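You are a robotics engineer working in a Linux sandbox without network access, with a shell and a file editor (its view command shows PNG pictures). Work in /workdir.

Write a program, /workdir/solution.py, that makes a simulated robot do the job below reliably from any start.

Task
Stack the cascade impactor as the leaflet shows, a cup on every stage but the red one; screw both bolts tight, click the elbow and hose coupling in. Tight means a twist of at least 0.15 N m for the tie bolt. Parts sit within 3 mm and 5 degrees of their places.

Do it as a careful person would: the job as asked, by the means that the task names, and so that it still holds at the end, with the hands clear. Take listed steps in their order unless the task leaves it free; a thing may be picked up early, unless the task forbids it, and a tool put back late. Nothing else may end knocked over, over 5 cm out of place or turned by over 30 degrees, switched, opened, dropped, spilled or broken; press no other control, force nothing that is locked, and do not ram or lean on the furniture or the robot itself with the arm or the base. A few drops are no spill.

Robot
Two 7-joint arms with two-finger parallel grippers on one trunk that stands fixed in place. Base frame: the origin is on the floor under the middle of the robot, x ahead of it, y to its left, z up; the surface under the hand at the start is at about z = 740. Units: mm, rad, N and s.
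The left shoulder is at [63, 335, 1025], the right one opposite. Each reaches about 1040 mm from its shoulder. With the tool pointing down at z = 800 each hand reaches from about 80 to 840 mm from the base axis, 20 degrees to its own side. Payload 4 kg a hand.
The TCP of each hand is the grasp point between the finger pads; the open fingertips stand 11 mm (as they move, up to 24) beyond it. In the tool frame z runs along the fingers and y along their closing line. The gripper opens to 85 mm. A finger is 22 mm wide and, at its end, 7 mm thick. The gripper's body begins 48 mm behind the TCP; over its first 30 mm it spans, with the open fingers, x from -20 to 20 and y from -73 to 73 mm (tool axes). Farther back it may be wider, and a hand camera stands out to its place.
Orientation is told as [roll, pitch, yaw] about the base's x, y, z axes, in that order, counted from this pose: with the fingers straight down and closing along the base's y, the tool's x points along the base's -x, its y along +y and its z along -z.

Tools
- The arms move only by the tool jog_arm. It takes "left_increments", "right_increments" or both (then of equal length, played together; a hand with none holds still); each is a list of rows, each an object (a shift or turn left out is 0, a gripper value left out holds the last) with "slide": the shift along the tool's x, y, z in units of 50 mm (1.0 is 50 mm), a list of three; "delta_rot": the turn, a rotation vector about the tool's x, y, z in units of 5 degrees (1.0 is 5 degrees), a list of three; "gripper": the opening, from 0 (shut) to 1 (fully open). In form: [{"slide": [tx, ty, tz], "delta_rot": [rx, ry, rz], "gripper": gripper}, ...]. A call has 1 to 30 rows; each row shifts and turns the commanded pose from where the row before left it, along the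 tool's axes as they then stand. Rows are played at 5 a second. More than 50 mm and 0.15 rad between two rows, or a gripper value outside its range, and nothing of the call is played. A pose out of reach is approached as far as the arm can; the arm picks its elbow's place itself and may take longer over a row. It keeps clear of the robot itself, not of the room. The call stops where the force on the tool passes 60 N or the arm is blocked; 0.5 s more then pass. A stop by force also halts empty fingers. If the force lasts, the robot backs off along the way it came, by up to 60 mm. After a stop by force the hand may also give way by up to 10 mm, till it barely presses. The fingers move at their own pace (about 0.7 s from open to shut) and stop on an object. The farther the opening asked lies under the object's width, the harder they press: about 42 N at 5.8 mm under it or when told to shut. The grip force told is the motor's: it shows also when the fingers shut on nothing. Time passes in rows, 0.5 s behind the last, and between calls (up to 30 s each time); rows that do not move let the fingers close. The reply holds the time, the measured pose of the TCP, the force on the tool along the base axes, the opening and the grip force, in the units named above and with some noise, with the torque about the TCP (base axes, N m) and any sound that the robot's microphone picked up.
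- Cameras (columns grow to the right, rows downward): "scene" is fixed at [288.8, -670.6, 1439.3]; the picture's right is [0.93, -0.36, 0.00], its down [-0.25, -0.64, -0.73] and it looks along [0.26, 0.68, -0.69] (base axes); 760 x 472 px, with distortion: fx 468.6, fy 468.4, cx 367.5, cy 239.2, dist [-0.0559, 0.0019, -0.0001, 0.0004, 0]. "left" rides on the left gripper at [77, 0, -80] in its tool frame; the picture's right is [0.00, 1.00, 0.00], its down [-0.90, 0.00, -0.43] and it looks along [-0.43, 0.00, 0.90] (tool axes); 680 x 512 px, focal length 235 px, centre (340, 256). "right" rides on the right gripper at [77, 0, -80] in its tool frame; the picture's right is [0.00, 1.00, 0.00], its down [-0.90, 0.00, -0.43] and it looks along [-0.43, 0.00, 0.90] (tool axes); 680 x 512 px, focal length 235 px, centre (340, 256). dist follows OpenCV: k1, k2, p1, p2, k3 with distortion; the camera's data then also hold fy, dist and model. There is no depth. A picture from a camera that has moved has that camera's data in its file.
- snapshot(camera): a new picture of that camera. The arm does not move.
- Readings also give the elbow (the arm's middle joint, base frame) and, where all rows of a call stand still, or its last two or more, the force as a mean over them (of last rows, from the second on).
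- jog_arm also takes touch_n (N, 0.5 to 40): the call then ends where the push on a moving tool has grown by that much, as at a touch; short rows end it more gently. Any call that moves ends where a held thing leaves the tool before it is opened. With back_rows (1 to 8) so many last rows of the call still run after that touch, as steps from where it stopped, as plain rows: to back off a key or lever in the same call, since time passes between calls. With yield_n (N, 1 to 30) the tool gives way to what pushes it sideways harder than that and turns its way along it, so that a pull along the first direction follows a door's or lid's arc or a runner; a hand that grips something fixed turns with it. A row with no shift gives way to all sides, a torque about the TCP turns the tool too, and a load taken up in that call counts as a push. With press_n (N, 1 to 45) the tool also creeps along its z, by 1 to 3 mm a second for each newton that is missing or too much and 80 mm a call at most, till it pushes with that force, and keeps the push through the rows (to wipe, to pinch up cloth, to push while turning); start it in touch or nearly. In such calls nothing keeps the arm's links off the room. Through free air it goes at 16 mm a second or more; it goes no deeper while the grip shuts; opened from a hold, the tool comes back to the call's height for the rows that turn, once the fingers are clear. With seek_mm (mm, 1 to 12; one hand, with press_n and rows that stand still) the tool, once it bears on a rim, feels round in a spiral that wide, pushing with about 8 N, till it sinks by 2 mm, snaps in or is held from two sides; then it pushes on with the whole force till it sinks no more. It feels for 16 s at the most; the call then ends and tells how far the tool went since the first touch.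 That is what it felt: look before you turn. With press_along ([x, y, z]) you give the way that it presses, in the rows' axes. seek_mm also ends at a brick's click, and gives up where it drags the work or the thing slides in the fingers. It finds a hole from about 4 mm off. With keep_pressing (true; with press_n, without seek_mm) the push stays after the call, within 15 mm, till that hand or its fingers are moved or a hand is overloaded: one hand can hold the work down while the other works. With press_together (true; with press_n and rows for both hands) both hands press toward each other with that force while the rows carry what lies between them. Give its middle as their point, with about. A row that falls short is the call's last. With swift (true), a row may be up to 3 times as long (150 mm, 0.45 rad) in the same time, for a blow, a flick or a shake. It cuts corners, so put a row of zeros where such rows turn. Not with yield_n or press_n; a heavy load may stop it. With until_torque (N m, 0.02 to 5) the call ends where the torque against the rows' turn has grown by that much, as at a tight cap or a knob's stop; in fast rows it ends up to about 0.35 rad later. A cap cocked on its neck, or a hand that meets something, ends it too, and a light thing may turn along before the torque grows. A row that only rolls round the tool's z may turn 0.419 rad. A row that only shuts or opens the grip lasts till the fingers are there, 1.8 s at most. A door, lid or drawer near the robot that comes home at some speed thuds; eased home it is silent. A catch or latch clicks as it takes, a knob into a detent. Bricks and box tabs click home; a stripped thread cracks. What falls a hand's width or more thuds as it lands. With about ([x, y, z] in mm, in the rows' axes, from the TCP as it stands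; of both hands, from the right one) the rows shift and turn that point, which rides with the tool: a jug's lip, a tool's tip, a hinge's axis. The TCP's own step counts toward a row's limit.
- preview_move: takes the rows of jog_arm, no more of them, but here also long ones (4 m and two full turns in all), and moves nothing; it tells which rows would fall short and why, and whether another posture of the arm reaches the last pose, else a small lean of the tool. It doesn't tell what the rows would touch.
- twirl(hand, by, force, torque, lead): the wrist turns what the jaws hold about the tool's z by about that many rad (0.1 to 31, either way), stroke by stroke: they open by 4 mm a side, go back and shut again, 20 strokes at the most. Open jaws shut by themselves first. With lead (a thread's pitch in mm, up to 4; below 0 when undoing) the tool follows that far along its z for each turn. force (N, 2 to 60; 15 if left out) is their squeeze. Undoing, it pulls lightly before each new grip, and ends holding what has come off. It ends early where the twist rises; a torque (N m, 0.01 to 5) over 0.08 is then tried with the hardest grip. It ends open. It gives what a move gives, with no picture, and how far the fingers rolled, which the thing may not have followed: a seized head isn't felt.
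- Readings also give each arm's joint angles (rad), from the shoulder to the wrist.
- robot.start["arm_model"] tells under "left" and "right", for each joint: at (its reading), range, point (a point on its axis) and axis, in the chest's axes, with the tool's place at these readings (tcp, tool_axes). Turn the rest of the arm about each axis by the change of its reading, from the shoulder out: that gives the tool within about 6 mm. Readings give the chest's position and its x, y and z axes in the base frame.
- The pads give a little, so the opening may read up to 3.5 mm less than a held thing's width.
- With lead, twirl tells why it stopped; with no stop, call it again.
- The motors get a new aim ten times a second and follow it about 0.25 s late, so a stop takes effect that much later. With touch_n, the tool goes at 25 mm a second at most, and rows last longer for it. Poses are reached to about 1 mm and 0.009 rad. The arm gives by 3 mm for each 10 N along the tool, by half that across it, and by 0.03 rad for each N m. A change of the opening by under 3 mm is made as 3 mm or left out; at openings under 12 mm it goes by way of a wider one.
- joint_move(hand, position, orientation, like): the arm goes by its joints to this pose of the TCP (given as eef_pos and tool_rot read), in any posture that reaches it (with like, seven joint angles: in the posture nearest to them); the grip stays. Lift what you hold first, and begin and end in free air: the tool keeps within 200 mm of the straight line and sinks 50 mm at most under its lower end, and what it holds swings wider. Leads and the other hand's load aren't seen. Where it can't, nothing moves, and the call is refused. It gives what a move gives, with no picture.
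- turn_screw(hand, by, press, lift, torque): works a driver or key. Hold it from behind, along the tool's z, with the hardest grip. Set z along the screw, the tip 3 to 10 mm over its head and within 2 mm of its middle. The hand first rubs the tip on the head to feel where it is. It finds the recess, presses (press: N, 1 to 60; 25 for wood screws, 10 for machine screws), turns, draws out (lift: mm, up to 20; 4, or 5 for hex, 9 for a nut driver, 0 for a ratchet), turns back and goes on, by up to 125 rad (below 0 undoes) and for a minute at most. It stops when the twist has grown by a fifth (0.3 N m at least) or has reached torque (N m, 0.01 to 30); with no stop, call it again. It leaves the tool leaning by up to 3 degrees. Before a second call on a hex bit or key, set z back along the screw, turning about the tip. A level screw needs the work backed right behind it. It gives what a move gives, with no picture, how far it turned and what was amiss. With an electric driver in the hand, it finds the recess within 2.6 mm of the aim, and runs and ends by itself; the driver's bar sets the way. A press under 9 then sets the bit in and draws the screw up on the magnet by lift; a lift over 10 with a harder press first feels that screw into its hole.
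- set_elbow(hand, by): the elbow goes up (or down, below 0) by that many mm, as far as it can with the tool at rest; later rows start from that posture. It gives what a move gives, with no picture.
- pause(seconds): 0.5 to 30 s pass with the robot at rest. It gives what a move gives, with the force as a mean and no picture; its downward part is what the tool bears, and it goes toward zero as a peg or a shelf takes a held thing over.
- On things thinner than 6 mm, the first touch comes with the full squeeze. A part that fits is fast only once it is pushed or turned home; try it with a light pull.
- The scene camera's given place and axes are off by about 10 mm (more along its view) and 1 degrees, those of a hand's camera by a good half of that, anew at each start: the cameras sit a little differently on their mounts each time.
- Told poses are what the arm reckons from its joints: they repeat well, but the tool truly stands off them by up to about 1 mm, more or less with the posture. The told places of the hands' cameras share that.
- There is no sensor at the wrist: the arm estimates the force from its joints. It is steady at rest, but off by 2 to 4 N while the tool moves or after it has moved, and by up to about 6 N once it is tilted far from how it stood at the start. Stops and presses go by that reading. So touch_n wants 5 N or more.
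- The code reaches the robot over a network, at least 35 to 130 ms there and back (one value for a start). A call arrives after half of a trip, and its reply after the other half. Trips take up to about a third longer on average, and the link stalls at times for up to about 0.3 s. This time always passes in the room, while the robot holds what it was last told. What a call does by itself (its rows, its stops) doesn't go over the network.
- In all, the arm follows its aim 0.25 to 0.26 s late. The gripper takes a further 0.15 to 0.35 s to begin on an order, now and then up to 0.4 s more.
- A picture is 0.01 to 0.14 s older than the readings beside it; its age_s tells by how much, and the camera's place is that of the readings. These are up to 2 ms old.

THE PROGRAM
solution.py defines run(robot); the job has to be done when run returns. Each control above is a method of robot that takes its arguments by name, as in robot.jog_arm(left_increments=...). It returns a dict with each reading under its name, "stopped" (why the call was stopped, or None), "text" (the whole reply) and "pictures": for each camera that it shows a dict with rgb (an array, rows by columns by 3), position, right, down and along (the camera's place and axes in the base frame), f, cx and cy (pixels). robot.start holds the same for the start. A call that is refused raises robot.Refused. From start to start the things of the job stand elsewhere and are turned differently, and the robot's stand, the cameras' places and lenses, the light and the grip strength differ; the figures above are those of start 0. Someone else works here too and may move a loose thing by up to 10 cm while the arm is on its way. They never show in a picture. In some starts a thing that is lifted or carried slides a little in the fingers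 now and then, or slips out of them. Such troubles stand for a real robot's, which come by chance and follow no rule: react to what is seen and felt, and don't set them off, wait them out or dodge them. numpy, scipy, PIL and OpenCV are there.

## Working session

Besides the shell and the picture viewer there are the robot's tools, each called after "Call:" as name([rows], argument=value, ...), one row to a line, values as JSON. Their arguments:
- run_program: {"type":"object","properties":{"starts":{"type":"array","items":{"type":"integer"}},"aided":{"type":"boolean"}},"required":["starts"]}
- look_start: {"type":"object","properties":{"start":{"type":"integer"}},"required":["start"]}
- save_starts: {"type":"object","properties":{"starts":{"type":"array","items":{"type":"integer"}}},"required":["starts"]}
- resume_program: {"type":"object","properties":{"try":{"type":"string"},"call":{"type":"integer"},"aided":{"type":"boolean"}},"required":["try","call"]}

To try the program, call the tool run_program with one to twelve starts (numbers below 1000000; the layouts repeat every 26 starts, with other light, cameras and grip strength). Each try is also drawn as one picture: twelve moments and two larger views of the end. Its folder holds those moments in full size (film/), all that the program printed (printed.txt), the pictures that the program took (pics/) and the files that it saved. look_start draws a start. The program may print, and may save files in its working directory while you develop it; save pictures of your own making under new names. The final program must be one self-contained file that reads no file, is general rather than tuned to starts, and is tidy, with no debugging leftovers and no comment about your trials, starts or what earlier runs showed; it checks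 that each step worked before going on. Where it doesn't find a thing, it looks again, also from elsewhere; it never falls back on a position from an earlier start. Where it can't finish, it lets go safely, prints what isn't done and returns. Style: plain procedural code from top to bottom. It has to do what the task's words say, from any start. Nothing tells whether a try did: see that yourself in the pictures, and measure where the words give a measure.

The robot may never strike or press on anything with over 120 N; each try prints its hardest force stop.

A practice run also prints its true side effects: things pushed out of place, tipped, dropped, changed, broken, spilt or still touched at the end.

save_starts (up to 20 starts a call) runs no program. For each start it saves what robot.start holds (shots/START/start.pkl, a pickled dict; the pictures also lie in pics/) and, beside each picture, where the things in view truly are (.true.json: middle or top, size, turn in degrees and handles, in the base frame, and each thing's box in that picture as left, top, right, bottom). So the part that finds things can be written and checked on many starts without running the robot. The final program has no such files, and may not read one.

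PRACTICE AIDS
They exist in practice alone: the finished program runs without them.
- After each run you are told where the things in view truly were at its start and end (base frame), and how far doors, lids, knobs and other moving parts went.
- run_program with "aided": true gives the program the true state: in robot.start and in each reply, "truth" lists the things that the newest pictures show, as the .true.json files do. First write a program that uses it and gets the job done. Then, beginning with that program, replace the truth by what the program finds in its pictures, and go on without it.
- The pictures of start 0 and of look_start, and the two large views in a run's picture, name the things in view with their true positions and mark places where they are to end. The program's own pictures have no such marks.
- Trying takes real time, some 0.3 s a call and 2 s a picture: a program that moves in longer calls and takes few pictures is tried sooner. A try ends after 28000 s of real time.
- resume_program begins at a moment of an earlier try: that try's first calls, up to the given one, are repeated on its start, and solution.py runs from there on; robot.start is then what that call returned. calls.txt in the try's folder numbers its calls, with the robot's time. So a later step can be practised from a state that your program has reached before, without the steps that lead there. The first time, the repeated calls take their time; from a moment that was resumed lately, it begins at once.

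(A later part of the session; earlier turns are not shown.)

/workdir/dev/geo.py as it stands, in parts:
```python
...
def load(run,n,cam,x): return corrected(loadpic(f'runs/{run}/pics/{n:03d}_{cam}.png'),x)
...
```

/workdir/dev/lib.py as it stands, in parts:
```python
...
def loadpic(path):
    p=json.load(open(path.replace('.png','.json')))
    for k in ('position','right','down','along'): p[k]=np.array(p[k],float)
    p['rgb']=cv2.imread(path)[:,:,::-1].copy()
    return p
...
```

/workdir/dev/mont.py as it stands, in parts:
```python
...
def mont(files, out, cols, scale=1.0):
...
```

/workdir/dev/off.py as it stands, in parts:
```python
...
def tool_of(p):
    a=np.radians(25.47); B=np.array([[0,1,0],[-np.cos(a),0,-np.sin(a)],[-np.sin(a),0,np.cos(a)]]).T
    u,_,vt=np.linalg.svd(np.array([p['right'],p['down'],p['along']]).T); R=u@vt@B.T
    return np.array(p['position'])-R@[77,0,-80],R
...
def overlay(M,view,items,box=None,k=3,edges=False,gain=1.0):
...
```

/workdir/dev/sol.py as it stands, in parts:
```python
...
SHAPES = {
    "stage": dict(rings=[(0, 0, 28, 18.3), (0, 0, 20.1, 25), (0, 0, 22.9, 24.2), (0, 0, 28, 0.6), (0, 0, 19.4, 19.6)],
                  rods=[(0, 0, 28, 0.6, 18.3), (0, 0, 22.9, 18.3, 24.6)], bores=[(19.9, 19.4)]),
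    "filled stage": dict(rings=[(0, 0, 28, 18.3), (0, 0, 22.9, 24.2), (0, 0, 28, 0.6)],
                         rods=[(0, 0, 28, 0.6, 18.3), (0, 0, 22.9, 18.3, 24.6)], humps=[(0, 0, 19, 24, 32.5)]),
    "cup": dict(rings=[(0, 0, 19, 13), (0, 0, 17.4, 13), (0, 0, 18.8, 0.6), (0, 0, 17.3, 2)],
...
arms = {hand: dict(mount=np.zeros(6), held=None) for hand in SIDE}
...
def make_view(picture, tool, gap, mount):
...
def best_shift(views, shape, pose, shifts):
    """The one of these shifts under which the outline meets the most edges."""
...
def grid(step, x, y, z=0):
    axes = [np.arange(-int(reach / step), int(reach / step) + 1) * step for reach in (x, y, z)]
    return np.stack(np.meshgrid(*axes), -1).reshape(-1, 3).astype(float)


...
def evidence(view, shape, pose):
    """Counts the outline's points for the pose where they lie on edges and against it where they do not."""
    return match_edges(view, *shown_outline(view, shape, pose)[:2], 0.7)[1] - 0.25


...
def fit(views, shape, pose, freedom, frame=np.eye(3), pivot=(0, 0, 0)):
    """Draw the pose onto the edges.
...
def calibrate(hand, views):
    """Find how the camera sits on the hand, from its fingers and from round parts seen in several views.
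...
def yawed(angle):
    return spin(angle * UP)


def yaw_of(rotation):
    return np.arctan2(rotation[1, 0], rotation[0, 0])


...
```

```bash
cd /workdir && cat dev/p3.py
```

```text
# ---------------------------------------------------------------- keeping track of the parts

def survey(robot, hand):
    """Four pictures of this hand's half of the table."""
    views = []
    for x, y, opening in ((480, 300, 85), (630, 300, 36), (630, 90, 85), (480, 90, 36)):
        stances = np.array([(x, y * SIDE[hand], world["table"] + z, 0, 0.26) for z in range(245, 370, 20)])
        costs = stances[:, 2] / 50 + strain(hand, stances) + crowding(stances, hand_spheres(85), obstacles())
        travel(robot, hand, stances[costs.argmin()], opening)
        views.append(look(robot, hand))
    return views


def take_stock(views, names):
    """Look for these parts all over the table. Returns the names of those that were not seen."""
    kinds, table, found = {kind_of(name) for name in names}, world["table"], {}
    for kind, count in (("base", 8), ("cone", 8), ("stage", 20)):
        for rating, pose in candidates(views, kind, table, count) if kind in kinds else []:
            if rating > 0.38:
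                found.setdefault(stage_name(views, pose[0]) if kind == "stage" else kind, pose)
    if any(name in RACK_PLACES for name in names):
        rating, rack = find_rack(views)
        if rating > 0.6:
            parts["rack"] = rack
            parts.update({name: rack_pose(rack, name) for name in RACK_PLACES if name not in stack})
            found.update({name: parts[name] for name in RACK_PLACES})
    parts.update({name: found[name] for name in names if name in found})
    unseen = [name for name in names if name not in found]
    for rating, pose in candidates(views, "cup", table, 30) if "cup" in kinds else []:
        wanted = [name for name in unseen if name in CUPS]
        if wanted and rating > 0.38 and distances(pose[0] + 6 * UP, obstacles(wanted)).min(initial=99) > 12:
            parts[wanted[0]] = pose
            unseen.remove(wanted[0])
    return unseen


def search(robot, names, views):
    """Find these parts in the views at hand, else by looking round. Raises RuntimeError where that fails."""
    unseen = take_stock(views, names)
    first = "left" if names[0] in parts and parts[names[0]][0][1] > 0 else "right"
    views = []
    for hand in sorted(SIDE, key=lambda hand: hand != first):
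        if unseen:
            views += survey(robot, hand)
            unseen = take_stock(views, unseen)
    if unseen:
        raise RuntimeError(f"cannot find: {', '.join(unseen)}")
    spots = np.array([position[:2] for position, _ in parts.values()] + list(world.get("extremes", [])))
    world["extremes"] = world["bounds"] = np.array([spots.min(0), spots.max(0)])


def standing_shape(name):
    """The shape of a part as it shows where it stands, less what has been put on it."""
    kind = kind_of(name)
    if kind == "base" and stack:
        top = max(parts[each][0][2] for each in stack if each in STAGES) - world["table"] + 25
        return dict(SHAPES[kind], humps=SHAPES[kind]["humps"] + [(0, 0, 28, BASE_SEAT - 1, top)])
    if name in STAGES and name in stack and name != stack[-1]:
        return SHAPES["filled stage"]
    return SHAPES["knob" if kind == "bolt" else kind]


def sight(view, name, height_error=0.0, least=0.0):
    """Correct a part's pose, if it is off by least mm, from a view that should show it. False if it is not there."""
    shape = standing_shape(name)
    pose = best_shift([view], shape, parts[name], grid(1.5, 6, 6, 2 * height_error))
    pose = fit([view], shape, pose, (3, 3, height_error, 0, 0, 0.05 if "lines" in shape else 0))
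    rating = rate([view], shape, pose)
    print(f"    sight {name} r={rating:.2f} moved {(pose[0] - parts[name][0]).round(1)} yaw {np.degrees(yaw_of(pose[1] @ parts[name][1].T)):.1f}", true_error(name, pose))  # DBG
    if rating < (0.2 if name == "base" else 0.3):
        return False
    if name in STAGES and stage_name([view], pose[0]) != name:
        print("    colour", stage_name([view], pose[0]))  # DBG
        if name not in stack:
            return False
    if np.linalg.norm(pose[0] - parts[name][0]) >= least:
        parts[name] = pose
    return True


def sight_load(view, hand):
    """Correct how the held part sits in the fingers, in case it has slid or swung."""
    arm = arms[hand]
    kind, tool = kind_of(arm["held"]), arm["pose"]
    shape, pivot = SHAPES[kind], (GRIPS[kind]["low"] + 5) * UP
    expected = compose(tool, arm["load"])
    swings = np.radians(np.arange(-12, 12.5, 1.0 if kind == "bolt" else 4.0))
    guesses = [turned(expected, swing * tool[1][:, 1], expected[0] + expected[1] @ pivot) for swing in swings]
    guesses = [best_shift([view], shape, guess, grid(1.5, 6, 0, 9) @ tool[1].T) for guess in guesses]
    guesses = sorted(guesses, key=lambda guess: -evidence(view, shape, guess).sum())[:3]
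    axes = np.c_[np.cross(tool[1][:, 1], UP), tool[1][:, 1], UP]
    twist = 0.05 if "lines" in shape else 0
    steady = fit([view], shape, expected, (1.0, 0.3, 0.1, 0, 0, twist), axes, pivot)
    slid = max((fit([view], shape, guess, (3, 0.3, 3, 0, 0.1, twist), axes, pivot) for guess in guesses),
               key=lambda pose: evidence(view, shape, pose).sum())
    doubt = (evidence(view, shape, steady) + 0.14).sum()
    pose = slid if evidence(view, shape, slid).sum() > doubt else steady
    for tag, each in (("steady", steady), ("slid", slid)): print(f"    load {tag}{'*' if each is pose else ''} r={evidence(view, shape, each).mean() + 0.25:.2f} n={len(evidence(view, shape, each))} {((each[0] - expected[0]) @ axes).round(1)} {np.degrees(Rotation.from_matrix(each[1] @ expected[1].T).as_rotvec() @ axes).round(1)}", true_error(arm["held"], each))  # DBG
    if evidence(view, shape, pose).sum() > 0:
        arm["load"] = relative(tool, pose)


def true_error(name, pose):  # DBG
    kind = kind_of(name)  # DBG
    centre = pose[0] + pose[1][:, 2] * dict(stage=12.5, cup=6.5, cone=29, bolt=93, elbow=35, coupling=20, base=18)[kind]  # DBG
    near = [t for t in world["truth"] if kind in t["name"] and np.linalg.norm(t["centre"] - centre) < 18]  # DBG
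    near.sort(key=lambda t: np.linalg.norm(t["centre"] - centre))  # DBG
    return f"| true err {(centre - near[0]['centre']).round(1)} tilt {near[0]['tilt']} yaw {near[0]['yaw']}" if near else ""  # DBG
  # DBG
  # DBG
def footing(name):
    """The part that this one goes onto."""
    kind = kind_of(name)
    if kind in ("bolt", "coupling") or not stack:
        return "base"
    return "cone" if kind == "elbow" else [each for each in stack if each in STAGES][-1]


def place_for(name):
    """The pose that a part is to end in."""
    kind, base, below = kind_of(name), parts["base"], parts[footing(name)][0]
    if kind == "bolt":
        return compose(base, (np.array([0, POST_Y if name == "bolt 1" else -POST_Y, BOLT_SEAT]), np.eye(3)))
    if kind == "coupling":
        return compose(base, (np.r_[SOCKET[:2], COUPLING_SEAT], np.eye(3)))
    if kind == "elbow":
        return below + ELBOW_SEAT * UP, base[1] @ yawed(np.pi)
    return below + UP * (CUP_SEAT if kind == "cup" else STAGE_PITCH if stack else BASE_SEAT), base[1]


# ---------------------------------------------------------------- handling

def nearest(stances, stance):
    return stances[np.abs(stances[:, 3] - stance[3]).argmin()]


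def take(robot, name):
    """Pick a part up. Returns the hand that holds it."""
    grip = GRIPS[kind_of(name)]
    for _ in range(4):
        cost, hand, load, stance = plan_grip(name, place_for(name))
        print(f"{name} t={world['reply']['clock']} {hand} cost {cost:.1f} at {stance[:3].round()} {np.degrees(stance[3:]).round()}")  # DBG
        if cost > 150:
            raise RuntimeError(f"no hand can get at {name}")
        travel(robot, hand, raised(stance, grip["rise"]), grip["opening"])
        view, before = look(robot, hand), parts[name]
        if not sight(view, name):
            search(robot, [name], [view])
        elif np.linalg.norm(parts[name][0] - before[0]) < 8:
            break
    else:
        raise RuntimeError(f"{name} does not stay where it is seen")
    arm = arms[hand]
    stance = nearest(holding_stances(kind_of(name), load, parts[name]), stance)
    if lower(robot, hand, stance, min(grip["rise"] - 14, 22), 0) > 2.5:
        raise RuntimeError(f"the fingers met something on the way down to {name}")
    set_fingers(robot, hand, grip["width"] - 7)
    print("    gap", arm["gap"], "q", np.round(world["reply"][hand + "_joint angles"], 2))  # DBG
    if abs(arm["gap"] - grip["width"]) > 2.5:
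        raise RuntimeError(f"the fingers did not close on {name}")
    position, rotation = relative(arm["pose"], parts[name])
    arm.update(held=name, load=(position * (1, 0, 1), spin(np.cross(rotation[:, 2], rotation[:, 2] * (1, 0, 1))) @ rotation))
    rise(robot, hand, grip["lift"], step=12, settle=0)
    return hand


def line_up(robot, hand, name):
    """Hold a part beside its place and look at both. Returns the stance that puts it there."""
    arm, kind = arms[hand], kind_of(name)
    for _ in range(4):
        cost, stance = best_put(hand, name, arm["load"], place_for(name))
        print(f"  put cost {cost:.1f} at {stance[:3].round()} {np.degrees(stance[3:]).round()}")  # DBG
        travel(robot, hand, standoff(kind, stance[None], place_for(name))[0])
        view = look(robot, hand)
        sight_load(view, hand)
        if not (sight(view, "cone") and sight(view, "base", least=4) if kind == "bolt" else sight(view, footing(name))):
            raise RuntimeError(f"the place for {name} is not where it was")
        better = nearest(holding_stances(kind, arm["load"], place_for(name)), stance)
        if np.linalg.norm(better[:3] - stance[:3]) < 8 and np.abs(better[3:] - stance[3:]).max() < 0.06:
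            return better
    raise RuntimeError(f"{name} does not keep still in the fingers")


def thread_slot(robot, hand, stance, goal):
    """Bring a hanging bolt sideways into the slot of the cone's ear."""
    centre, axes = parts["cone"]
    ear_axis = axes[:, 1] * np.sign(axes[:, 1] @ (goal[0] - centre))
    outside, mouth, inside = (pose_of(stance + np.r_[(centre + out * ear_axis - goal[0])[:2], HOVER, 0, 0]) for out in (76, 66, POST_Y))
    move(robot, hand, [outside, mouth], step=8)
    move(robot, hand, [inside], step=4, settle=0)


def click_in(robot, hand, stance):
    """Push a push-fit part home and try it with a light pull."""
    arm, heard = arms[hand], ""
    for force, options in ((24, {}), (36, {}), (36, dict(seek_mm=4))):
        heard += press(robot, hand, force, 15, **options)
        print("    press", force, (arm["pose"][0] - stance[:3]).round(1), arm["force"])  # DBG
        if "snap" in heard and arm["pose"][0][2] < stance[2] + 2.5:
            break
    press(robot, hand, 1, 12)
    arm["aim"], seated = arm["pose"], arm["pose"][0][2]
    pull = 1.5 * UP @ arm["aim"][1] / 50
    jog(robot, hand, [dict(slide=pull.tolist())] * 3 + still(3))
    fast = arm["pose"][0][2] < seated + 2
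    print("    pull", round(arm["pose"][0][2] - seated, 1), arm["force"])  # DBG
    jog(robot, hand, [dict(slide=(-pull).tolist())] * 3 + still(2))
    return fast


def let_go(robot, hand, height=50):
    """Open the fingers and rise clear."""
    arm = arms[hand]
    arm["held"] = None
    set_fingers(robot, hand, min(arm["gap"] + RELEASE, 85))
    rise(robot, hand, height, step=15)


def put(robot, hand, name):
    """Set the held part into its place and check that it sits there."""
    kind = kind_of(name)
    grip, stance, goal = GRIPS[kind], line_up(robot, hand, name), place_for(name)
    if kind == "bolt":
        thread_slot(robot, hand, stance, goal)
    else:
        move(robot, hand, [pose_of(raised(stance, HOVER))], step=20)
    height = lower(robot, hand, stance, grip["entry"], 4 if kind == "bolt" else 1)
    if kind in ("elbow", "coupling"):
        seated = height < grip["entry"] + 3 and click_in(robot, hand, stance)
    else:
        seated = abs(height) < 2.8
    if not seated:
        move(robot, hand, [pose_of(raised(stance, HOVER))], step=8)
        raise RuntimeError(f"{name} did not go into its place")
    let_go(robot, hand, grip["rise"])
    parts[name] = goal
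    if not sight(look(robot, hand), name):
        raise RuntimeError(f"{name} is not seen in its place")
    offset, twist = relative(goal, parts[name])
    if np.linalg.norm(offset) > 2.8 or abs(yaw_of(twist)) > (0.03 if kind == "cone" else 0.08):
        raise RuntimeError(f"{name} does not sit in its place")


def install(robot, name):
    """Bring a part to its place, trying again where something goes wrong."""
    for _ in range(6):
        try:
            holders = [hand for hand in SIDE if arms[hand]["held"] == name]
            put(robot, holders[0] if holders else take(robot, name), name)
            stack.append(name)
            return
        except RuntimeError as trouble:
            print(f"{trouble}; trying again")
            for hand, arm in arms.items():
                if not arm["parked"] and not arm["held"] and arm["pose"][0][2] < world["table"] + 260:
                    let_go(robot, hand)
    raise RuntimeError(f"{name} could not be put in its place")


def next_cup():
    """The farthest loose cup that can be had well, as the stack will grow in front of it."""
    loose = sorted((name for name in CUPS if name not in stack), key=lambda name: -parts[name][0][0])
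    return min(loose, key=lambda name: plan_grip(name, place_for(name))[0] // 15)


def twirl_stance(name):
    """The hand and its stance for turning a bolt's knob, leaning as little as the reach allows.

    The fingertips keep one height: low enough for the knob when it is home, and above the slope of the cone.
    """
    choices, middle = [], np.r_[parts[name][0][:2], world["table"] + BOLT_HOME + KNOB_TOP - 1.5]
    for hand in SIDE:
        heading = np.arctan2(middle[1] - 335 * SIDE[hand], middle[0] - 60)
        for tilt in np.radians(np.arange(0, 16, 0.5)):
            stance = np.r_[middle - attitude(heading, tilt)[:, 2] * (fingertip(24) - 5), heading, tilt]
            length = np.linalg.norm(shoulder_to_wrist(hand, stance[None])[0])
            choices.append((tilt + max(length - 724, 0), length, hand, stance))
    return min(choices, key=lambda choice: choice[:2])[2:]


def tighten(robot, name):
    """Screw a bolt down until it resists twice over, and check that it went down."""
    hand, stance = twirl_stance(name)
    print(f"tighten {name} t={world['reply']['clock']} {hand} {stance[:3].round()} {np.degrees(stance[3:]).round(1)}")  # DBG
    arm, above = arms[hand], raised(stance, 38) + (0, 0, 0, 0, 0.1)
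    for _ in range(3):
        travel(robot, hand, above, 33)
        if not sight(look(robot, hand), name):
            raise RuntimeError(f"the knob of {name} is not where it was")
        stance = twirl_stance(name)[1]
        move(robot, hand, [pose_of(raised(stance, 24))], step=8, settle=0)
        lower(robot, hand, stance, 14, 0)
        for _ in range(7):
            reply = read(robot.twirl(hand=hand, by=31, force=15, lead=0.15, torque=0.3))
            print("    twirl", reply["fingers rolled"], reply["strokes"], reply["stopped"], (arm["pose"][0] - stance[:3]).round(1), arm["force"], reply[hand + "_moment"], np.round(reply[hand + "_joint angles"], 2), [t["centre"] for t in robot.snapshot(camera="scene").get("truth", []) if "bolt" in t["name"]])  # DBG
            resists = "torque" in (reply["stopped"] or "")
            tight = resists and abs(reply["fingers rolled"]) < 0.3
            if tight or (reply["stopped"] and not resists):
                break
        arm["aim"] = arm["pose"]
        if arm["gap"] < 30:
            set_fingers(robot, hand, 33)
        rise(robot, hand, 24, step=8)
        centre_wrist(robot, hand)
        move(robot, hand, [pose_of(above)])
        parts[name] = (np.r_[parts[name][0][:2], world["table"] + BOLT_HOME], parts[name][1])
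        if sight(look(robot, hand), name, 3.0) and tight and parts[name][0][2] < world["table"] + BOLT_HOME + 3:
            return
    raise RuntimeError(f"{name} did not get tight")


def put_back(robot, hand):
    """Set a held part down where it was taken from."""
    name = arms[hand]["held"]
    stance, lift = best_pick(hand, name, arms[hand]["load"])[1], GRIPS[kind_of(name)]["lift"]
    travel(robot, hand, raised(stance, lift))
    lower(robot, hand, stance, lift - 8, 2)
    let_go(robot, hand)


# ---------------------------------------------------------------- the job

def get_ready(robot):
    """Bring the arms to rest, find how the cameras sit and where everything is."""
    read(robot.start)
    for hand in SIDE:
        unfold(robot, hand)
    views, tables = [], []
    for hand in SIDE:
        own, table = calibrate(hand, survey(robot, hand))
        views += own
        tables.append(table)
    world["table"] = np.mean(tables)
    search(robot, ["base", "cone", *STAGES, *RACK_PLACES, *CUPS], views)
    print("tables", np.round(tables, 1), "base", parts["base"][0].round(1), np.degrees(yaw_of(parts["base"][1])).round(1))  # DBG


def run(robot):
    np.set_printoptions(suppress=True, legacy="1.25", linewidth=200)  # DBG
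    steps = [step for stage in STAGES for step in (stage, "cup")][:-1]
    steps += ["cone", "bolt 1", "bolt 2", "tighten bolt 1", "tighten bolt 2", "elbow", "coupling"]
    try:
        get_ready(robot)
        while steps:
            if steps[0].startswith("tighten"):
                tighten(robot, steps[0].removeprefix("tighten "))
            else:
                install(robot, next_cup() if steps[0] == "cup" else steps[0])
            steps.pop(0)
    except (RuntimeError, robot.Refused) as trouble:
        print(f"Stopped: {trouble}. Not done: {', '.join(steps)}.")
    for hand in SIDE:
        try:
            if arms[hand]["held"]:
                put_back(robot, hand)
            park(robot, hand)
        except (RuntimeError, robot.Refused) as trouble:
            print(f"The {hand} hand is not at rest: {trouble}.")
    if not steps:
        print("The impactor is assembled.")
```

```bash
cd /workdir && ls runs | tail -8 && cat runs/018_start19/printed.txt | cut -c1-170 | sed -n 60,125p
```

```text
016_start6
016_start7
016_start8
016_start9
017_start0
018_start13
018_start19
018_start4
  put cost 0.4 at [649. -71. 838.] [30. 10.]
    load steady* r=0.58 n=169 [ 0.3 -0.   0.1] [0. 0. 0.] | true err [-0.4 -0.4 -0.5] tilt 0 yaw -10.0
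    load slid r=0.64 n=168 [ 0.2 -0.   0.5] [-0.  -0.9  0. ] | true err [-0.2 -0.3 -0. ] tilt 0 yaw -10.0
    sight purple r=0.71 moved [0.2 0.6 0. ] yaw 0.0 | true err [-0.4  0.  -1.1] tilt 0 yaw 160.0
      err [-0.5 -0.5  0.4] [2. 1. 1.] 
      err [-0.2 -0.4  0.6] [2. 1. 1.] 
      err [ 0.2 -0.1  1. ] [2. 1. 1.] 
    end [ 0.2 -0.1 -0. ] [ 0.4 -0.9  3.5]
      err [ 0.1  0.2 -0.2] [2. 1. 1.] 
    sight cup 6 r=0.55 moved [0.3 0.2 0. ] yaw 0.0 | true err [-1.1  0.2 -0.1] tilt 0 yaw -10.0
blue t=185.2 left cost 3.0 at [518. 348. 765.] [75. 15.]
    sight blue r=0.61 moved [ 0.2 -0.5  0. ] yaw 0.0 | true err [-0.1 -0.5 -1.1] tilt 0 yaw -139.0
      err [0.2 0.7 0.4] [ 3. -4. -1.] 
      err [0.2 0.4 0.7] [ 3. -4. -1.] 
    end [0.2 0.4 0.7] [-0.4 -1.7  0.2]
    gap 54.8 q [ 0.17  0.74  0.05  1.88  0.46  0.54 -1.84]
      err [0.8 0.7 0.4] [ 3. -4.  1.] 
  put cost 1.0 at [649. -69. 833.] [-30.  15.]
blue slipped out of the fingers; trying again
      err [ 0.4 -0.3  0.3] [0. 0. 0.] 
blue t=205.9 left cost 2.1 at [526. 315. 765.] [-75.  10.]
    sight blue r=0.06 moved [ 5.8 -4.9  0. ] yaw 0.0 
blue t=212.0 left cost 3.0 at [519. 349. 765.] [75. 15.]
    sight blue r=0.59 moved [ 0.1 -1.1  0. ] yaw 0.0 | true err [ 0.4 -0.5 -1.1] tilt 0 yaw -139.0
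      err [-0.5  0.1  0.3] [-2. -1. -2.] 
      err [-0.6  0.2 -0.2] [-2. -1. -2.] 
    end [-0.6  0.2 -0.2] [ 1.  -0.8  0.8]
    gap 54.8 q [ 0.19  0.74  0.09  1.88  0.4   0.52 -1.78]
      err [-0.2  0.9  0. ] [-2. -1. -2.] 
  put cost 1.0 at [649. -69. 833.] [-30.  15.]
    load steady* r=0.50 n=303 [ 0.   0.  -0.1] [0. 0. 0.] | true err [-0.4  0.5 -0.5] tilt 0 yaw 116.0
    load slid r=0.58 n=305 [ 0.3  0.1 -0.7] [0.  1.5 0. ] | true err [-0.9  0.7 -1.1] tilt 0 yaw 116.0
    sight purple r=0.60 moved [0.6 0.2 0. ] yaw 0.0 | true err [ 0.2  0.2 -1.1] tilt 0 yaw 160.0
      err [-1.2  0.1 -0.4] [-3. -1.  1.] 
      err [-0.8  0.2 -0.2] [-3. -1.  1.] 
      err [-0.5 -0.2  1.3] [-3. -1.  1.] 
    end [-0.5 -0.2  0.3] [-1.  -1.3  2.6]
      err [-0.8 -0.3 -0.4] [ 5. -5. -1.] 
    sight blue r=0.56 moved [-0.7 -0.3  0. ] yaw 0.0 | true err [-0.5  0.9 -1.1] tilt 0 yaw 116.0
cup 3 t=242.5 right cost 0.6 at [ 565. -527.  768.] [-15.   5.]
    sight cup 3 r=0.49 moved [-1.3  0.   0. ] yaw 0.0 | true err [ 0.6 -0.2 -0.1] tilt 0 yaw -162.0
      err [0.8 0.7 0.5] [ 1. -2.  5.] 
      err [ 1.4  0.8 -0. ] [ 1. -2.  5.] 
    end [ 1.4  0.8 -0. ] [ 1.2 -0.2  1. ]
    gap 38.0 q [-0.14  0.84  0.4   1.61 -0.49  0.7   0.52]
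cup 3 slipped out of the fingers; trying again
      err [-0.6  0.2 -0.1] [0. 0. 0.] 
cup 3 t=263.8 right cost 0.6 at [ 564. -526.  768.] [-15.   5.]
    sight cup 3 r=0.49 moved [-1.  -1.3  0. ] yaw 0.0 | true err [-0.  -0.1 -0.1] tilt 0 yaw -160.0
      err [ 0.2 -0.5  0.4] [ 0.  0. -4.] 
      err [ 0.1 -0.3 -0.3] [ 0.  0. -4.] 
    end [ 0.1 -0.3 -0.3] [ 1.4 -2.3  0.6]
    gap 37.6 q [-0.15  0.84  0.38  1.62 -0.47  0.69  0.5 ]
      err [-0.3 -0.7 -0. ] [ 0.  0. -2.] 
  put cost 0.4 at [650. -70. 856.] [30.  5.]
    load steady* r=0.54 n=164 [ 0.8 -0.1  0.1] [0. 0. 0.] | true err [-0.3  0.1 -0.2] tilt 0 yaw -115.0
    load slid r=0.58 n=162 [ 0.6 -0.1  0.5] [ 0.  -0.6  0. ] | true err [-0.   0.2  0.3] tilt 0 yaw -115.0
    sight blue r=0.71 moved [-0.3 -0.2  0. ] yaw 0.0 | true err [-0.7  0.7 -1.1] tilt 0 yaw 116.0
      err [-1.1 -0.1 -0.6] [-0.  1.  2.] 
      err [-0.3 -0.4 -0.3] [-0.  1.  2.] 
      err [-0.3 -0.7  1.2] [-1.  3.  3.] 
    end [-0.3 -0.7  0.2] [-1.1 -0.6  3.7]
      err [-0.1 -0.4 -0.6] [-1.  3.  3.] 
    sight cup 3 r=0.54 moved [-0.1 -0.3  0. ] yaw 0.0 | true err [-0.8  0.4 -1.1] tilt 0 yaw -115.0
green t=289.4 left cost 1.0 at [581. 115. 765.] [-15.  10.]
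    sight green r=0.57 moved [-1.   0.1  0. ] yaw 0.0 | true err [-0.8  0.4 -1.1] tilt 0 yaw -110.0
```

```bash
cd /workdir && cat runs/018_start13/printed.txt | cut -c1-170 | sed -n '/^cone/,$p' | head -90; nproc; free -g
```

```text
cone t=455.3 left cost 0.7 at [656. 242. 810.] [-42.  10.]
    sight cone r=0.71 moved [-0.8 -0.   0. ] yaw 0.1 | true err [-0.3 -0.  -0.1] tilt 0 yaw 38.0
      err [ 0.1  0.6 -0.5] [-2. -3. -1.] 
      err [-0.  -0.1  0.4] [-2. -3. -1.] 
    end [-0.  -0.1  0.4] [-0.3  1.1  0.8]
    gap 27.6 q [-0.09  0.86 -0.34  1.4   0.22  0.77  0.47]
      err [0.2 0.7 0. ] [-2. -3. -1.] 
  put cost 0.4 at [651.  79. 974.] [10. 10.]
    load steady* r=0.64 n=269 [-0.3 -0.2 -0. ] [-0.  -0.  -0.2] | true err [-0.3  0.2  0.1] tilt 0 yaw 90.0
    load slid r=0.64 n=269 [-0.2 -0.2 -0.3] [ 0.   0.1 -0.2] | true err [-0.4  0.2 -0.1] tilt 0 yaw 90.0
    sight red r=0.62 moved [0.7 0.  0. ] yaw 0.0 | true err [ 0.1 -0.6 -0.6] tilt 0 yaw 153.0
      err [-0.1 -0.1  0.2] [-3. -2.  2.] 
      err [ 0.1  0.1 -0. ] [-3. -2.  2.] 
      err [0.5 0.3 0.8] [-2. -4.  2.] 
    end [ 0.5  0.3 -0.2] [-1.6 -0.2  3.3]
      err [-0.2 -0.1 -0.1] [-2. -4.  2.] 
    sight cone r=0.68 moved [ 0.5 -0.3  0. ] yaw -0.1 | true err [ 0.6  0.1 -0.1] tilt 0 yaw 90.0
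bolt 1 t=482.8 left cost 17.7 at [692. -70. 947.] [-36.  20.]
    sight bolt 1 r=0.66 moved [-1.3  0.   0. ] yaw -0.0 | true err [-0.4 -0.4 -0.1] tilt 0 yaw -81.0
      err [-0.   0.6 -0.8] [ 1. -3.  2.] 
      err [ 0.3 -0.2  0.1] [ 1. -3.  2.] 
    end [ 0.3 -0.2  0.1] [-1.2  0.1  0.4]
    gap 24.0 q [ 0.45  0.92 -0.29  0.81  0.25  1.08 -0.05]
      err [-0.2  0.1  0.5] [ 1. -3.  2.] 
  put cost 16.2 at [646. 128. 970.] [-30.  20.]
    load steady* r=0.65 n=81 [-0.4  0.1 -0. ] [0. 0. 0.] | true err [-0.3 -0.5  0.2] tilt 0 yaw -75.0
    load slid r=0.70 n=83 [ 0.6  0.1 -2.8] [ 0. -0. -0.] | true err [-1.1 -0.  -2.6] tilt 0 yaw -75.0
    sight cone r=0.62 moved [-0.3 -0.2  0. ] yaw 0.1 | true err [ 0.3 -0.1 -0.1] tilt 0 yaw 90.0
    sight base r=0.65 moved [ 0.6 -1.2  0. ] yaw 0.2 
      err [ 1.1 -0.3 -0. ] [1. 3. 2.] 
      err [ 0.4  0.3 -0.5] [1. 3. 2.] 
      err [ 0.3 -0.1 -0.3] [1. 3. 2.] 
      err [ 0.5 -0.4  4. ] [0. 0. 1.] 
    end [ 0.5 -0.4 -0. ] [-2.6  1.9  4.9]
      err [ 0.1  0.  -0.2] [1. 2. 2.] 
    sight bolt 1 r=0.67 moved [ 0.5 -0.6  0. ] yaw 0.0 | true err [-0.1 -0.8 -0.1] tilt 0 yaw -75.0
bolt 2 t=510.6 right cost 9.7 at [ 703. -133.  947.] [24. 10.]
    sight bolt 2 r=0.70 moved [-0.5 -0.3  0. ] yaw -0.0 | true err [ 0.  -0.9 -0.1] tilt 0 yaw -81.0
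      err [-0.2  0.2  0.1] [-3. -4. -2.] 
      err [0.5 0.1 0.1] [ 3.  3. -3.] 
    end [0.5 0.1 0.1] [-0.2 -0.9 -0.6]
    gap 24.0 q [ 0.32  0.83  0.1   0.92 -0.11  1.22  0.18]
      err [-0.1  0.4 -0.7] [ 5.  4. -3.] 
  put cost 9.9 at [648.  33. 970.] [30. 10.]
    load steady* r=0.60 n=106 [-0.1  0.9  0. ] [0. 0. 0.] | true err [ 0.6 -0.6 -0.4] tilt 0 yaw -75.0
    load slid r=0.57 n=98 [13.1  0.7  1.4] [-0.  -4.4 -0. ] | true err [-4.7 -3.4  0.7] tilt 0 yaw -75.0
    sight cone r=0.44 moved [-0.8 -0.1  0. ] yaw -1.0 | true err [ 0.4 -1.2 -0.1] tilt 0 yaw 94.0
    sight base r=0.59 moved [ 1.5 -0.4  0. ] yaw -0.0 
      err [ 0.4 -0.1 -0.1] [ 1. -2. -2.] 
      err [ 1.8 -5.6 -1. ] [-17.  -2.  -4.] 
      err [ 2.7 -6.9  2.4] [-17.  -6.  -7.] 
    resync right [ 2.7 -6.9  2.4] [-0.017 -0.006 -0.007]
      err [-1.7  2.5  1.3] [5. 4. 7.] 
    end [-1.7  2.5 -2.7] [-0.6 -7.3  3.2]
      err [-3.   6.8 -1.9] [18.  1.  8.] 
    resync right [-3.   6.8 -1.9] [0.018 0.001 0.008]
    sight bolt 2 r=0.29 moved [-6.6  0.6  0. ] yaw 0.0 | true err [6.7 2.4 6.9] tilt 1 yaw -75.0
bolt 2 is not seen in its place; trying again
      err [ 0.5  0.  -0.1] [0. 0. 0.] 
bolt 2 t=545.8 right cost 15.3 at [648.  31. 970.] [60. 15.]
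    sight bolt 2 r=0.22 moved [ 3.4 -2.   0. ] yaw 0.0 
bolt 2 t=563.6 right cost 10.0 at [ 703. -133.  947.] [24. 10.]
    sight bolt 2 r=0.07 moved [-1.8  3.   0. ] yaw 0.0 
bolt 2 t=572.6 right cost 10.0 at [ 703. -133.  947.] [24. 10.]
    sight bolt 2 r=0.07 moved [-0.5 -5.7  0. ] yaw 0.0 
bolt 2 t=575.3 right cost 10.0 at [ 703. -133.  947.] [24. 10.]
    sight bolt 2 r=0.09 moved [-2.   4.1  0. ] yaw 0.0 
bolt 2 does not stay where it is seen; trying again
      err [ 0.1  0.2 -0.2] [1. 4. 1.] 
bolt 2 t=583.2 right cost 10.0 at [ 703. -133.  947.] [24. 10.]
    sight bolt 2 r=0.08 moved [-0.3 -5.2  0. ] yaw -0.0 
bolt 2 t=585.1 right cost 10.0 at [ 703. -133.  947.] [24. 10.]
    sight bolt 2 r=0.08 moved [-1.7  2.8  0. ] yaw -0.0 
bolt 2 t=588.0 right cost 10.0 at [ 703. -133.  947.] [24. 10.]
    sight bolt 2 r=0.09 moved [-0.4 -5.   0. ] yaw -0.0 
bolt 2 t=590.6 right cost 10.0 at [ 703. -133.  947.] [24. 10.]
    sight bolt 2 r=0.07 moved [-1.5  0.2  0. ] yaw -0.0 
bolt 2 does not stay where it is seen; trying again
      err [-0.2 -0.2 -0.5] [1. 3. 0.] 
bolt 2 t=597.2 right cost 10.0 at [ 703. -133.  947.] [24. 10.]
    sight bolt 2 r=0.08 moved [-1.6 -2.9  0. ] yaw -0.0 
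bolt 2 t=599.1 right cost 10.0 at [ 703. -133.  947.] [24. 10.]
    sight bolt 2 r=0.08 moved [-1.6 -3.3  0. ] yaw 0.0 
bolt 2 t=602.4 right cost 10.0 at [ 703. -133.  947.] [24. 10.]
    sight bolt 2 r=0.08 moved [-1.7 -2.9  0. ] yaw -0.0 
bolt 2 t=605.6 right cost 10.0 at [ 703. -133.  947.] [24. 10.]
    sight bolt 2 r=0.08 moved [-1.7 -2.7  0. ] yaw 0.0 
bolt 2 does not stay where it is seen; trying again
      err [-0.3  0.4 -0.5] [5. 2. 0.] 
bolt 2 t=613.5 right cost 10.0 at [ 703. -133.  947.] [24. 10.]
2
               total        used        free      shared  buff/cache   available
Mem:               3           0           3           0           0           3
Swap:              0           0           0
```

```bash
cd /workdir && ls runs/018_start13 runs/018_start13/pics | head -150 | tr '\n' ' '; echo; grep -n "" runs/018_start13/calls.txt | sed -n '225,290p' | cut -c1-200; cat dev/mont.py; cat dev/off.py
```

```text
runs/018_start13: calls.txt film film.png pics printed.txt solution.py  runs/018_start13/pics: 000_left.json 000_left.png 000_right.json 000_right.png 000_scene.json 000_scene.png 013_left.json 013_left.png 016_left.json 016_left.png 018_left.json 018_left.png 021_left.json 021_left.png 026_right.json 026_right.png 029_right.json 029_right.png 031_right.json 031_right.png 034_right.json 034_right.png 039_left.json 039_left.png 048_left.json 048_left.png 055_left.json 055_left.png 058_left.json 058_left.png 066_left.json 066_left.png 073_left.json 073_left.png 078_right.json 078_right.png 081_right.json 081_right.png 088_right.json 088_right.png 095_right.json 095_right.png 100_left.json 100_left.png 107_left.json 107_left.png 114_left.json 114_left.png 117_left.json 117_left.png 124_left.json 124_left.png 130_left.json 130_left.png 135_right.json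 135_right.png 142_right.json 142_right.png 149_right.json 149_right.png 153_left.json 153_left.png 160_left.json 160_left.png 167_left.json 167_left.png 172_right.json 172_right.png 178_right.json 178_right.png 185_right.json 185_right.png 189_left.json 189_left.png 196_left.json 196_left.png 203_left.json 203_left.png 205_left.json 205_left.png 211_left.json 211_left.png 218_left.json 218_left.png 220_left.json 220_left.png 227_left.json 227_left.png 233_left.json 233_left.png 238_right.json 238_right.png 244_right.json 244_right.png 251_right.json 251_right.png 255_left.json 255_left.png 261_left.json 261_left.png 268_left.json 268_left.png 270_left.json 270_left.png 277_left.json 277_left.png 283_left.json 283_left.png 285_left.json 285_left.png 292_left.json 292_left.png 299_left.json 299_left.png 303_right.json 303_right.png 310_right.json 310_right.png 317_right.json 317_right.png 321_right.json 321_right.png 326_left.json 326_left.png 328_left.json 328_left.png 330_left.json 330_left.png 332_left.json 332_left.png 336_right.json 336_right.png 338_right.json 338_right.png 340_right.json 340_right.png 345_right.json 345_right.png 347_right.json 347_right.png 349_right.json 
225:225 452.0 s jog_arm
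226:226 453.1 s jog_arm
227:227 455.3 s jog_arm
228:228 455.3 s snapshot
229:229 459.4 s jog_arm
230:230 459.5 s snapshot
231:231 461.8 s jog_arm
232:232 465.2 s jog_arm
233:233 467.0 s jog_arm
234:234 468.4 s jog_arm
235:235 473.0 s jog_arm
236:236 473.1 s snapshot
237:237 475.6 s jog_arm
238:238 477.3 s jog_arm
239:239 479.5 s jog_arm
240:240 480.7 s jog_arm
241:241 482.8 s jog_arm
242:242 482.9 s snapshot
243:243 486.0 s jog_arm
244:244 486.0 s snapshot
245:245 487.9 s jog_arm
246:246 490.7 s jog_arm
247:247 492.5 s jog_arm
248:248 494.3 s jog_arm
249:249 498.6 s jog_arm
250:250 498.6 s snapshot
251:251 501.6 s jog_arm
252:252 503.4 s jog_arm
253:253 505.3 s jog_arm
254:254 507.3 s jog_arm
255:255 508.9 s jog_arm
256:256 510.6 s jog_arm
257:257 510.7 s snapshot
258:258 513.7 s jog_arm
259:259 514.6 s set_elbow
260:260 518.2 s jog_arm
261:261 518.3 s snapshot
262:262 520.1 s jog_arm
263:263 522.9 s jog_arm
264:264 524.8 s jog_arm
265:265 526.5 s jog_arm
266:266 529.5 s jog_arm
267:267 529.6 s snapshot
268:268 532.5 s jog_arm
269:269 534.3 s jog_arm
270:270 536.2 s jog_arm
271:271 538.6 s jog_arm
272:272 540.5 s jog_arm
273:273 542.3 s jog_arm
274:274 542.3 s snapshot
275:275 543.6 s jog_arm
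276:276 545.8 s jog_arm
277:277 548.4 s jog_arm
278:278 548.4 s snapshot
279:279 552.2 s jog_arm
280:280 553.1 s set_elbow
281:281 555.4 s jog_arm
282:282 555.4 s snapshot
283:283 557.9 s jog_arm
284:284 558.0 s snapshot
285:285 561.0 s jog_arm
286:286 561.1 s snapshot
287:287 563.6 s jog_arm
288:288 563.6 s snapshot
289:289 568.0 s jog_arm
290:290 569.0 s set_elbow
import sys, cv2, numpy as np
def mont(files, out, cols, scale=1.0):
    ims=[cv2.imread(f) if isinstance(f,str) else f for f in files]
    ims=[cv2.resize(i,None,fx=scale,fy=scale,interpolation=cv2.INTER_CUBIC if scale>1 else cv2.INTER_AREA) for i in ims]
    h=max(i.shape[0] for i in ims); w=max(i.shape[1] for i in ims)
    rows=(len(ims)+cols-1)//cols
    M=np.zeros((rows*h,cols*w,3),np.uint8)
    for k,i in enumerate(ims):
        M[k//cols*h:k//cols*h+i.shape[0],k%cols*w:k%cols*w+i.shape[1]]=i
    cv2.imwrite(out,M)
if __name__=='__main__':
    mont(sys.argv[4:],sys.argv[1],int(sys.argv[2]),float(sys.argv[3]))
import sys,glob,json,pickle,time,os; sys.path.insert(0,'/workdir/dev')
from lib import loadpic, rpy2R
from mont import mont
import numpy as np, cv2
np.set_printoptions(suppress=True,legacy='1.25',linewidth=200)
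TRUTH=pickle.load(open('/workdir/dev/truth.pkl','rb'))
def tool_of(p):
    a=np.radians(25.47); B=np.array([[0,1,0],[-np.cos(a),0,-np.sin(a)],[-np.sin(a),0,np.cos(a)]]).T
    u,_,vt=np.linalg.svd(np.array([p['right'],p['down'],p['along']]).T); R=u@vt@B.T
    return np.array(p['position'])-R@[77,0,-80],R
def survey_views(M,s,h):
    fs=[f for f in sorted(glob.glob(f'/workdir/runs/016_start{s}/pics/*_{h}.png')) if '000_' not in f]; V=[]
    for k,f in enumerate(fs):
        r=json.load(open(f'/workdir/runs/016_start{s}/read_{h}_{k}.json'))
        p=loadpic(f); V.append(M.make_view(p,tool_of(p),r[h+'_finger_gap'],np.zeros(6)))
    return V
def overlay(M,view,items,box=None,k=3,edges=False,gain=1.0):
    if box is None:
        px=np.concatenate([M.project(view,M.shown_outline(view,dict(s,uncovered=True),p)[0]) for s,p in items]); c=(px.min(0)+px.max(0))/2; r=max(np.ptp(px,axis=0))/2+8
        box=(c[0]-r,c[1]-r,c[0]+r,c[1]+r); k=k*75/r if k<20 else k/(2*r)
    A=np.array([[k,0,-k*box[0]],[0,k,-k*box[1]]],float)
    im=cv2.warpAffine(np.clip(view['rgb'][:,:,::-1]*gain,0,255).astype(np.uint8),A,(int(k*(box[2]-box[0])),int(k*(box[3]-box[1]))),flags=cv2.INTER_CUBIC)
    dot=lambda p,c,r=1.2: cv2.circle(im,tuple(np.round((k*(p-box[:2]))*8).astype(int)),int(8*r),c,-1,cv2.LINE_AA,3)
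    if edges:
        for p,w in zip(view['pixels'],view['weights']):
            if box[0]<p[0]<box[2] and box[1]<p[1]<box[3]: dot(p,(0,int(255*w),int(255*w)),0.7)
    for s,p in items:
        P,T,_=M.shown_outline(view,s,p)
        if len(P)==0: continue
        o,w,n=M.match_edges(view,P,T,0.7)
        for q,ww in zip(M.project(view,P),w): dot(q,(0,255,0) if ww>0.4 else (0,0,255))
    return im
MOUNT0={'left':np.r_[1.8,1.2,-4.,np.radians([0.08,-0.31,0.35])],'right':np.r_[-5,-6.4,-0.3,np.radians([-0.23,0.24,0.38])]}
def view0(M,run,n,h,gap):
    p=loadpic(f'/workdir/runs/{run}_start0/pics/{n:03d}_{h}.png'); return M.make_view(p,tool_of(p),gap,MOUNT0[h])
def orthov(M,v,pose,x0,x1,y0,y1,z,res=0.25,gain=1.0,plane='xy'):
    xs=np.arange(x0,x1,res); ys=np.arange(y1,y0,-res); X,Y=np.meshgrid(xs,ys); Z=np.full_like(X,z)
    P=np.stack({'xy':[X,Y,Z],'xz':[X,Z,Y],'yz':[Z,X,Y]}[plane],-1)
    uv=M.project(v,pose[0]+P@pose[1].T).astype(np.float32)
    im=cv2.remap(np.clip(v['rgb'][:,:,::-1]*gain,0,255).astype(np.uint8),uv[...,0],uv[...,1],cv2.INTER_CUBIC)
    for x in range(int(np.ceil(x0/10))*10,int(x1),10):
        u=int((x-x0)/res); cv2.line(im,(u,0),(u,8),(0,255,255)); x%20 or cv2.putText(im,str(x),(u-8,20),0,0.35,(0,255,255))
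    for y in range(int(np.ceil(y0/10))*10,int(y1),10):
        u=int((y1-y)/res); cv2.line(im,(0,u),(8,u),(0,255,255)); cv2.putText(im,str(y),(10,u+4),0,0.35,(0,255,255))
    return im
def load_survey(M,s):
    V,table=pickle.load(open(f'/tmp/sv{s}.pkl','rb')); M.world['table']=table
    for v in V: v['tree']=M.cKDTree(M.edge_keys(v['pixels'],v['normals']))
    return V
```

```bash
cd /workdir && P=runs/018_start13/pics && python dev/mont.py view/a.png 2 1.2 $P/292_left.png $P/299_left.png $P/303_right.png $P/310_right.png
```

```text
(no output)
```

View /workdir/view/a.png

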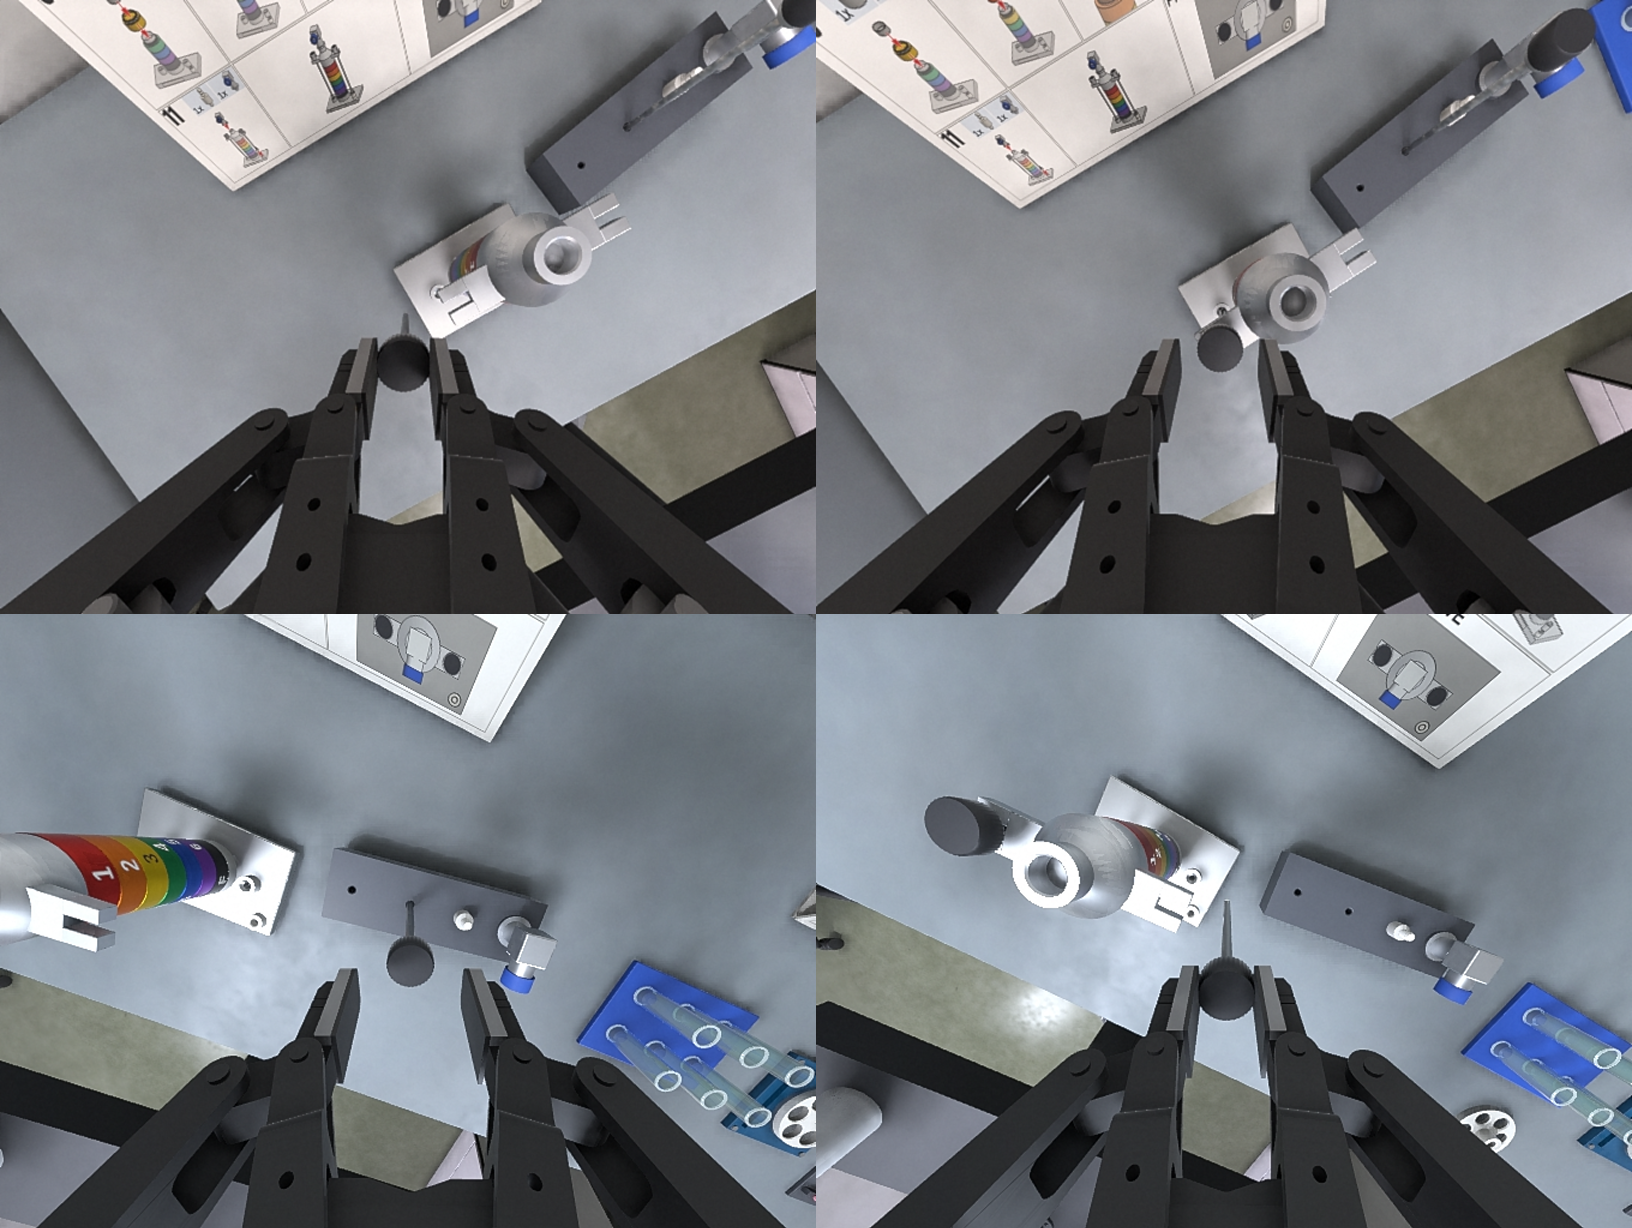

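```bash
cd /workdir && cat >> dev/off.py <<'EOF'
def run_mounts(M,run):
    f=f'/tmp/mount_{run}.pkl'
    if not os.path.exists(f):
        out={}
        for h in ('left','right'):
            fs=[x for x in sorted(glob.glob(f'/workdir/runs/{run}/pics/*_{h}.png')) if '000_' not in x][:4]
            V=[]
            for x,g in zip(fs,(85.2,36,85.2,36)):
                p=loadpic(x); V.append(M.make_view(p,tool_of(p),g,np.zeros(6)))
            V,t=M.calibrate(h,V); out[h]=M.arms[h]['mount'].copy(); out[h+'t']=t
        pickle.dump(out,open(f,'wb'))
    return pickle.load(open(f,'rb'))
def rview(M,run,n,gap):
    f=glob.glob(f'/workdir/runs/{run}/pics/{n:03d}_*.png')[0]; h='left' if 'left' in f else 'right'
    p=loadpic(f); return M.make_view(p,tool_of(p),gap,run_mounts(M,run)[h])
EOF
cat > dev/t5.py <<'EOF'
from off import *
import sol as M
run='018_start13'
ims=[]
for n,gap in ((283,39),(292,24),(299,35),(303,44),(310,24)):
    v=rview(M,run,n,gap); sh=M.SHAPES['cone']; res=[]
    for yaw in np.arange(-8,8.1,2):
        pose=M.best_shift([v],sh,(np.array([650,80,903.]),M.yawed(np.radians(yaw))),M.grid(1.5,4,4))
        pose=M.fit([v],sh,pose,(3,3,0,0,0,0.05))
        res.append((round(M.evidence(v,sh,pose).mean()+.25,2),pose[0].round(1).tolist(),round(np.degrees(M.yaw_of(pose[1])),1),pose))
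    res.sort(key=lambda r:-r[0]); print(n,[r[:3] for r in res[::2]])
    ims.append(overlay(M,v,[(sh,res[0][3])],k=520))
mont(ims,'/workdir/view/a.png',3)
EOF
cd dev && python t5.py
```

```text
283 [(0.68, [654.1, 79.6, 903.0], -0.2), (0.68, [654.1, 79.6, 903.0], -0.2), (0.67, [654.1, 79.6, 903.0], -0.1), (0.52, [654.2, 79.6, 903.0], -3.4), (0.52, [654.2, 79.6, 903.0], 8.5)]
292 [(0.62, [654.2, 79.6, 903.0], -0.2), (0.62, [654.2, 79.6, 903.0], -0.1), (0.52, [654.2, 79.6, 903.0], -9.5), (0.51, [654.2, 79.6, 903.0], 8.2), (0.5, [654.2, 79.6, 903.0], 7.3)]
299 [(0.6, [652.9, 79.7, 903.0], 4.7), (0.6, [652.9, 79.7, 903.0], 4.8), (0.57, [652.8, 79.7, 903.0], 4.1), (0.52, [652.8, 79.7, 903.0], -3.3), (0.51, [652.9, 79.7, 903.0], -5.8)]
303 [(0.61, [653.8, 79.7, 903.0], 4.0), (0.61, [653.8, 79.7, 903.0], 4.0), (0.61, [653.8, 79.7, 903.0], 4.1), (0.4, [653.7, 79.8, 903.0], -4.4), (0.39, [653.7, 79.8, 903.0], -4.5)]
310 [(0.55, [653.9, 79.5, 903.0], 4.3), (0.55, [653.9, 79.5, 903.0], 4.3), (0.44, [653.8, 79.5, 903.0], -1.2), (0.43, [653.9, 79.5, 903.0], -4.7), (0.42, [653.9, 79.5, 903.0], -8.9)]
```

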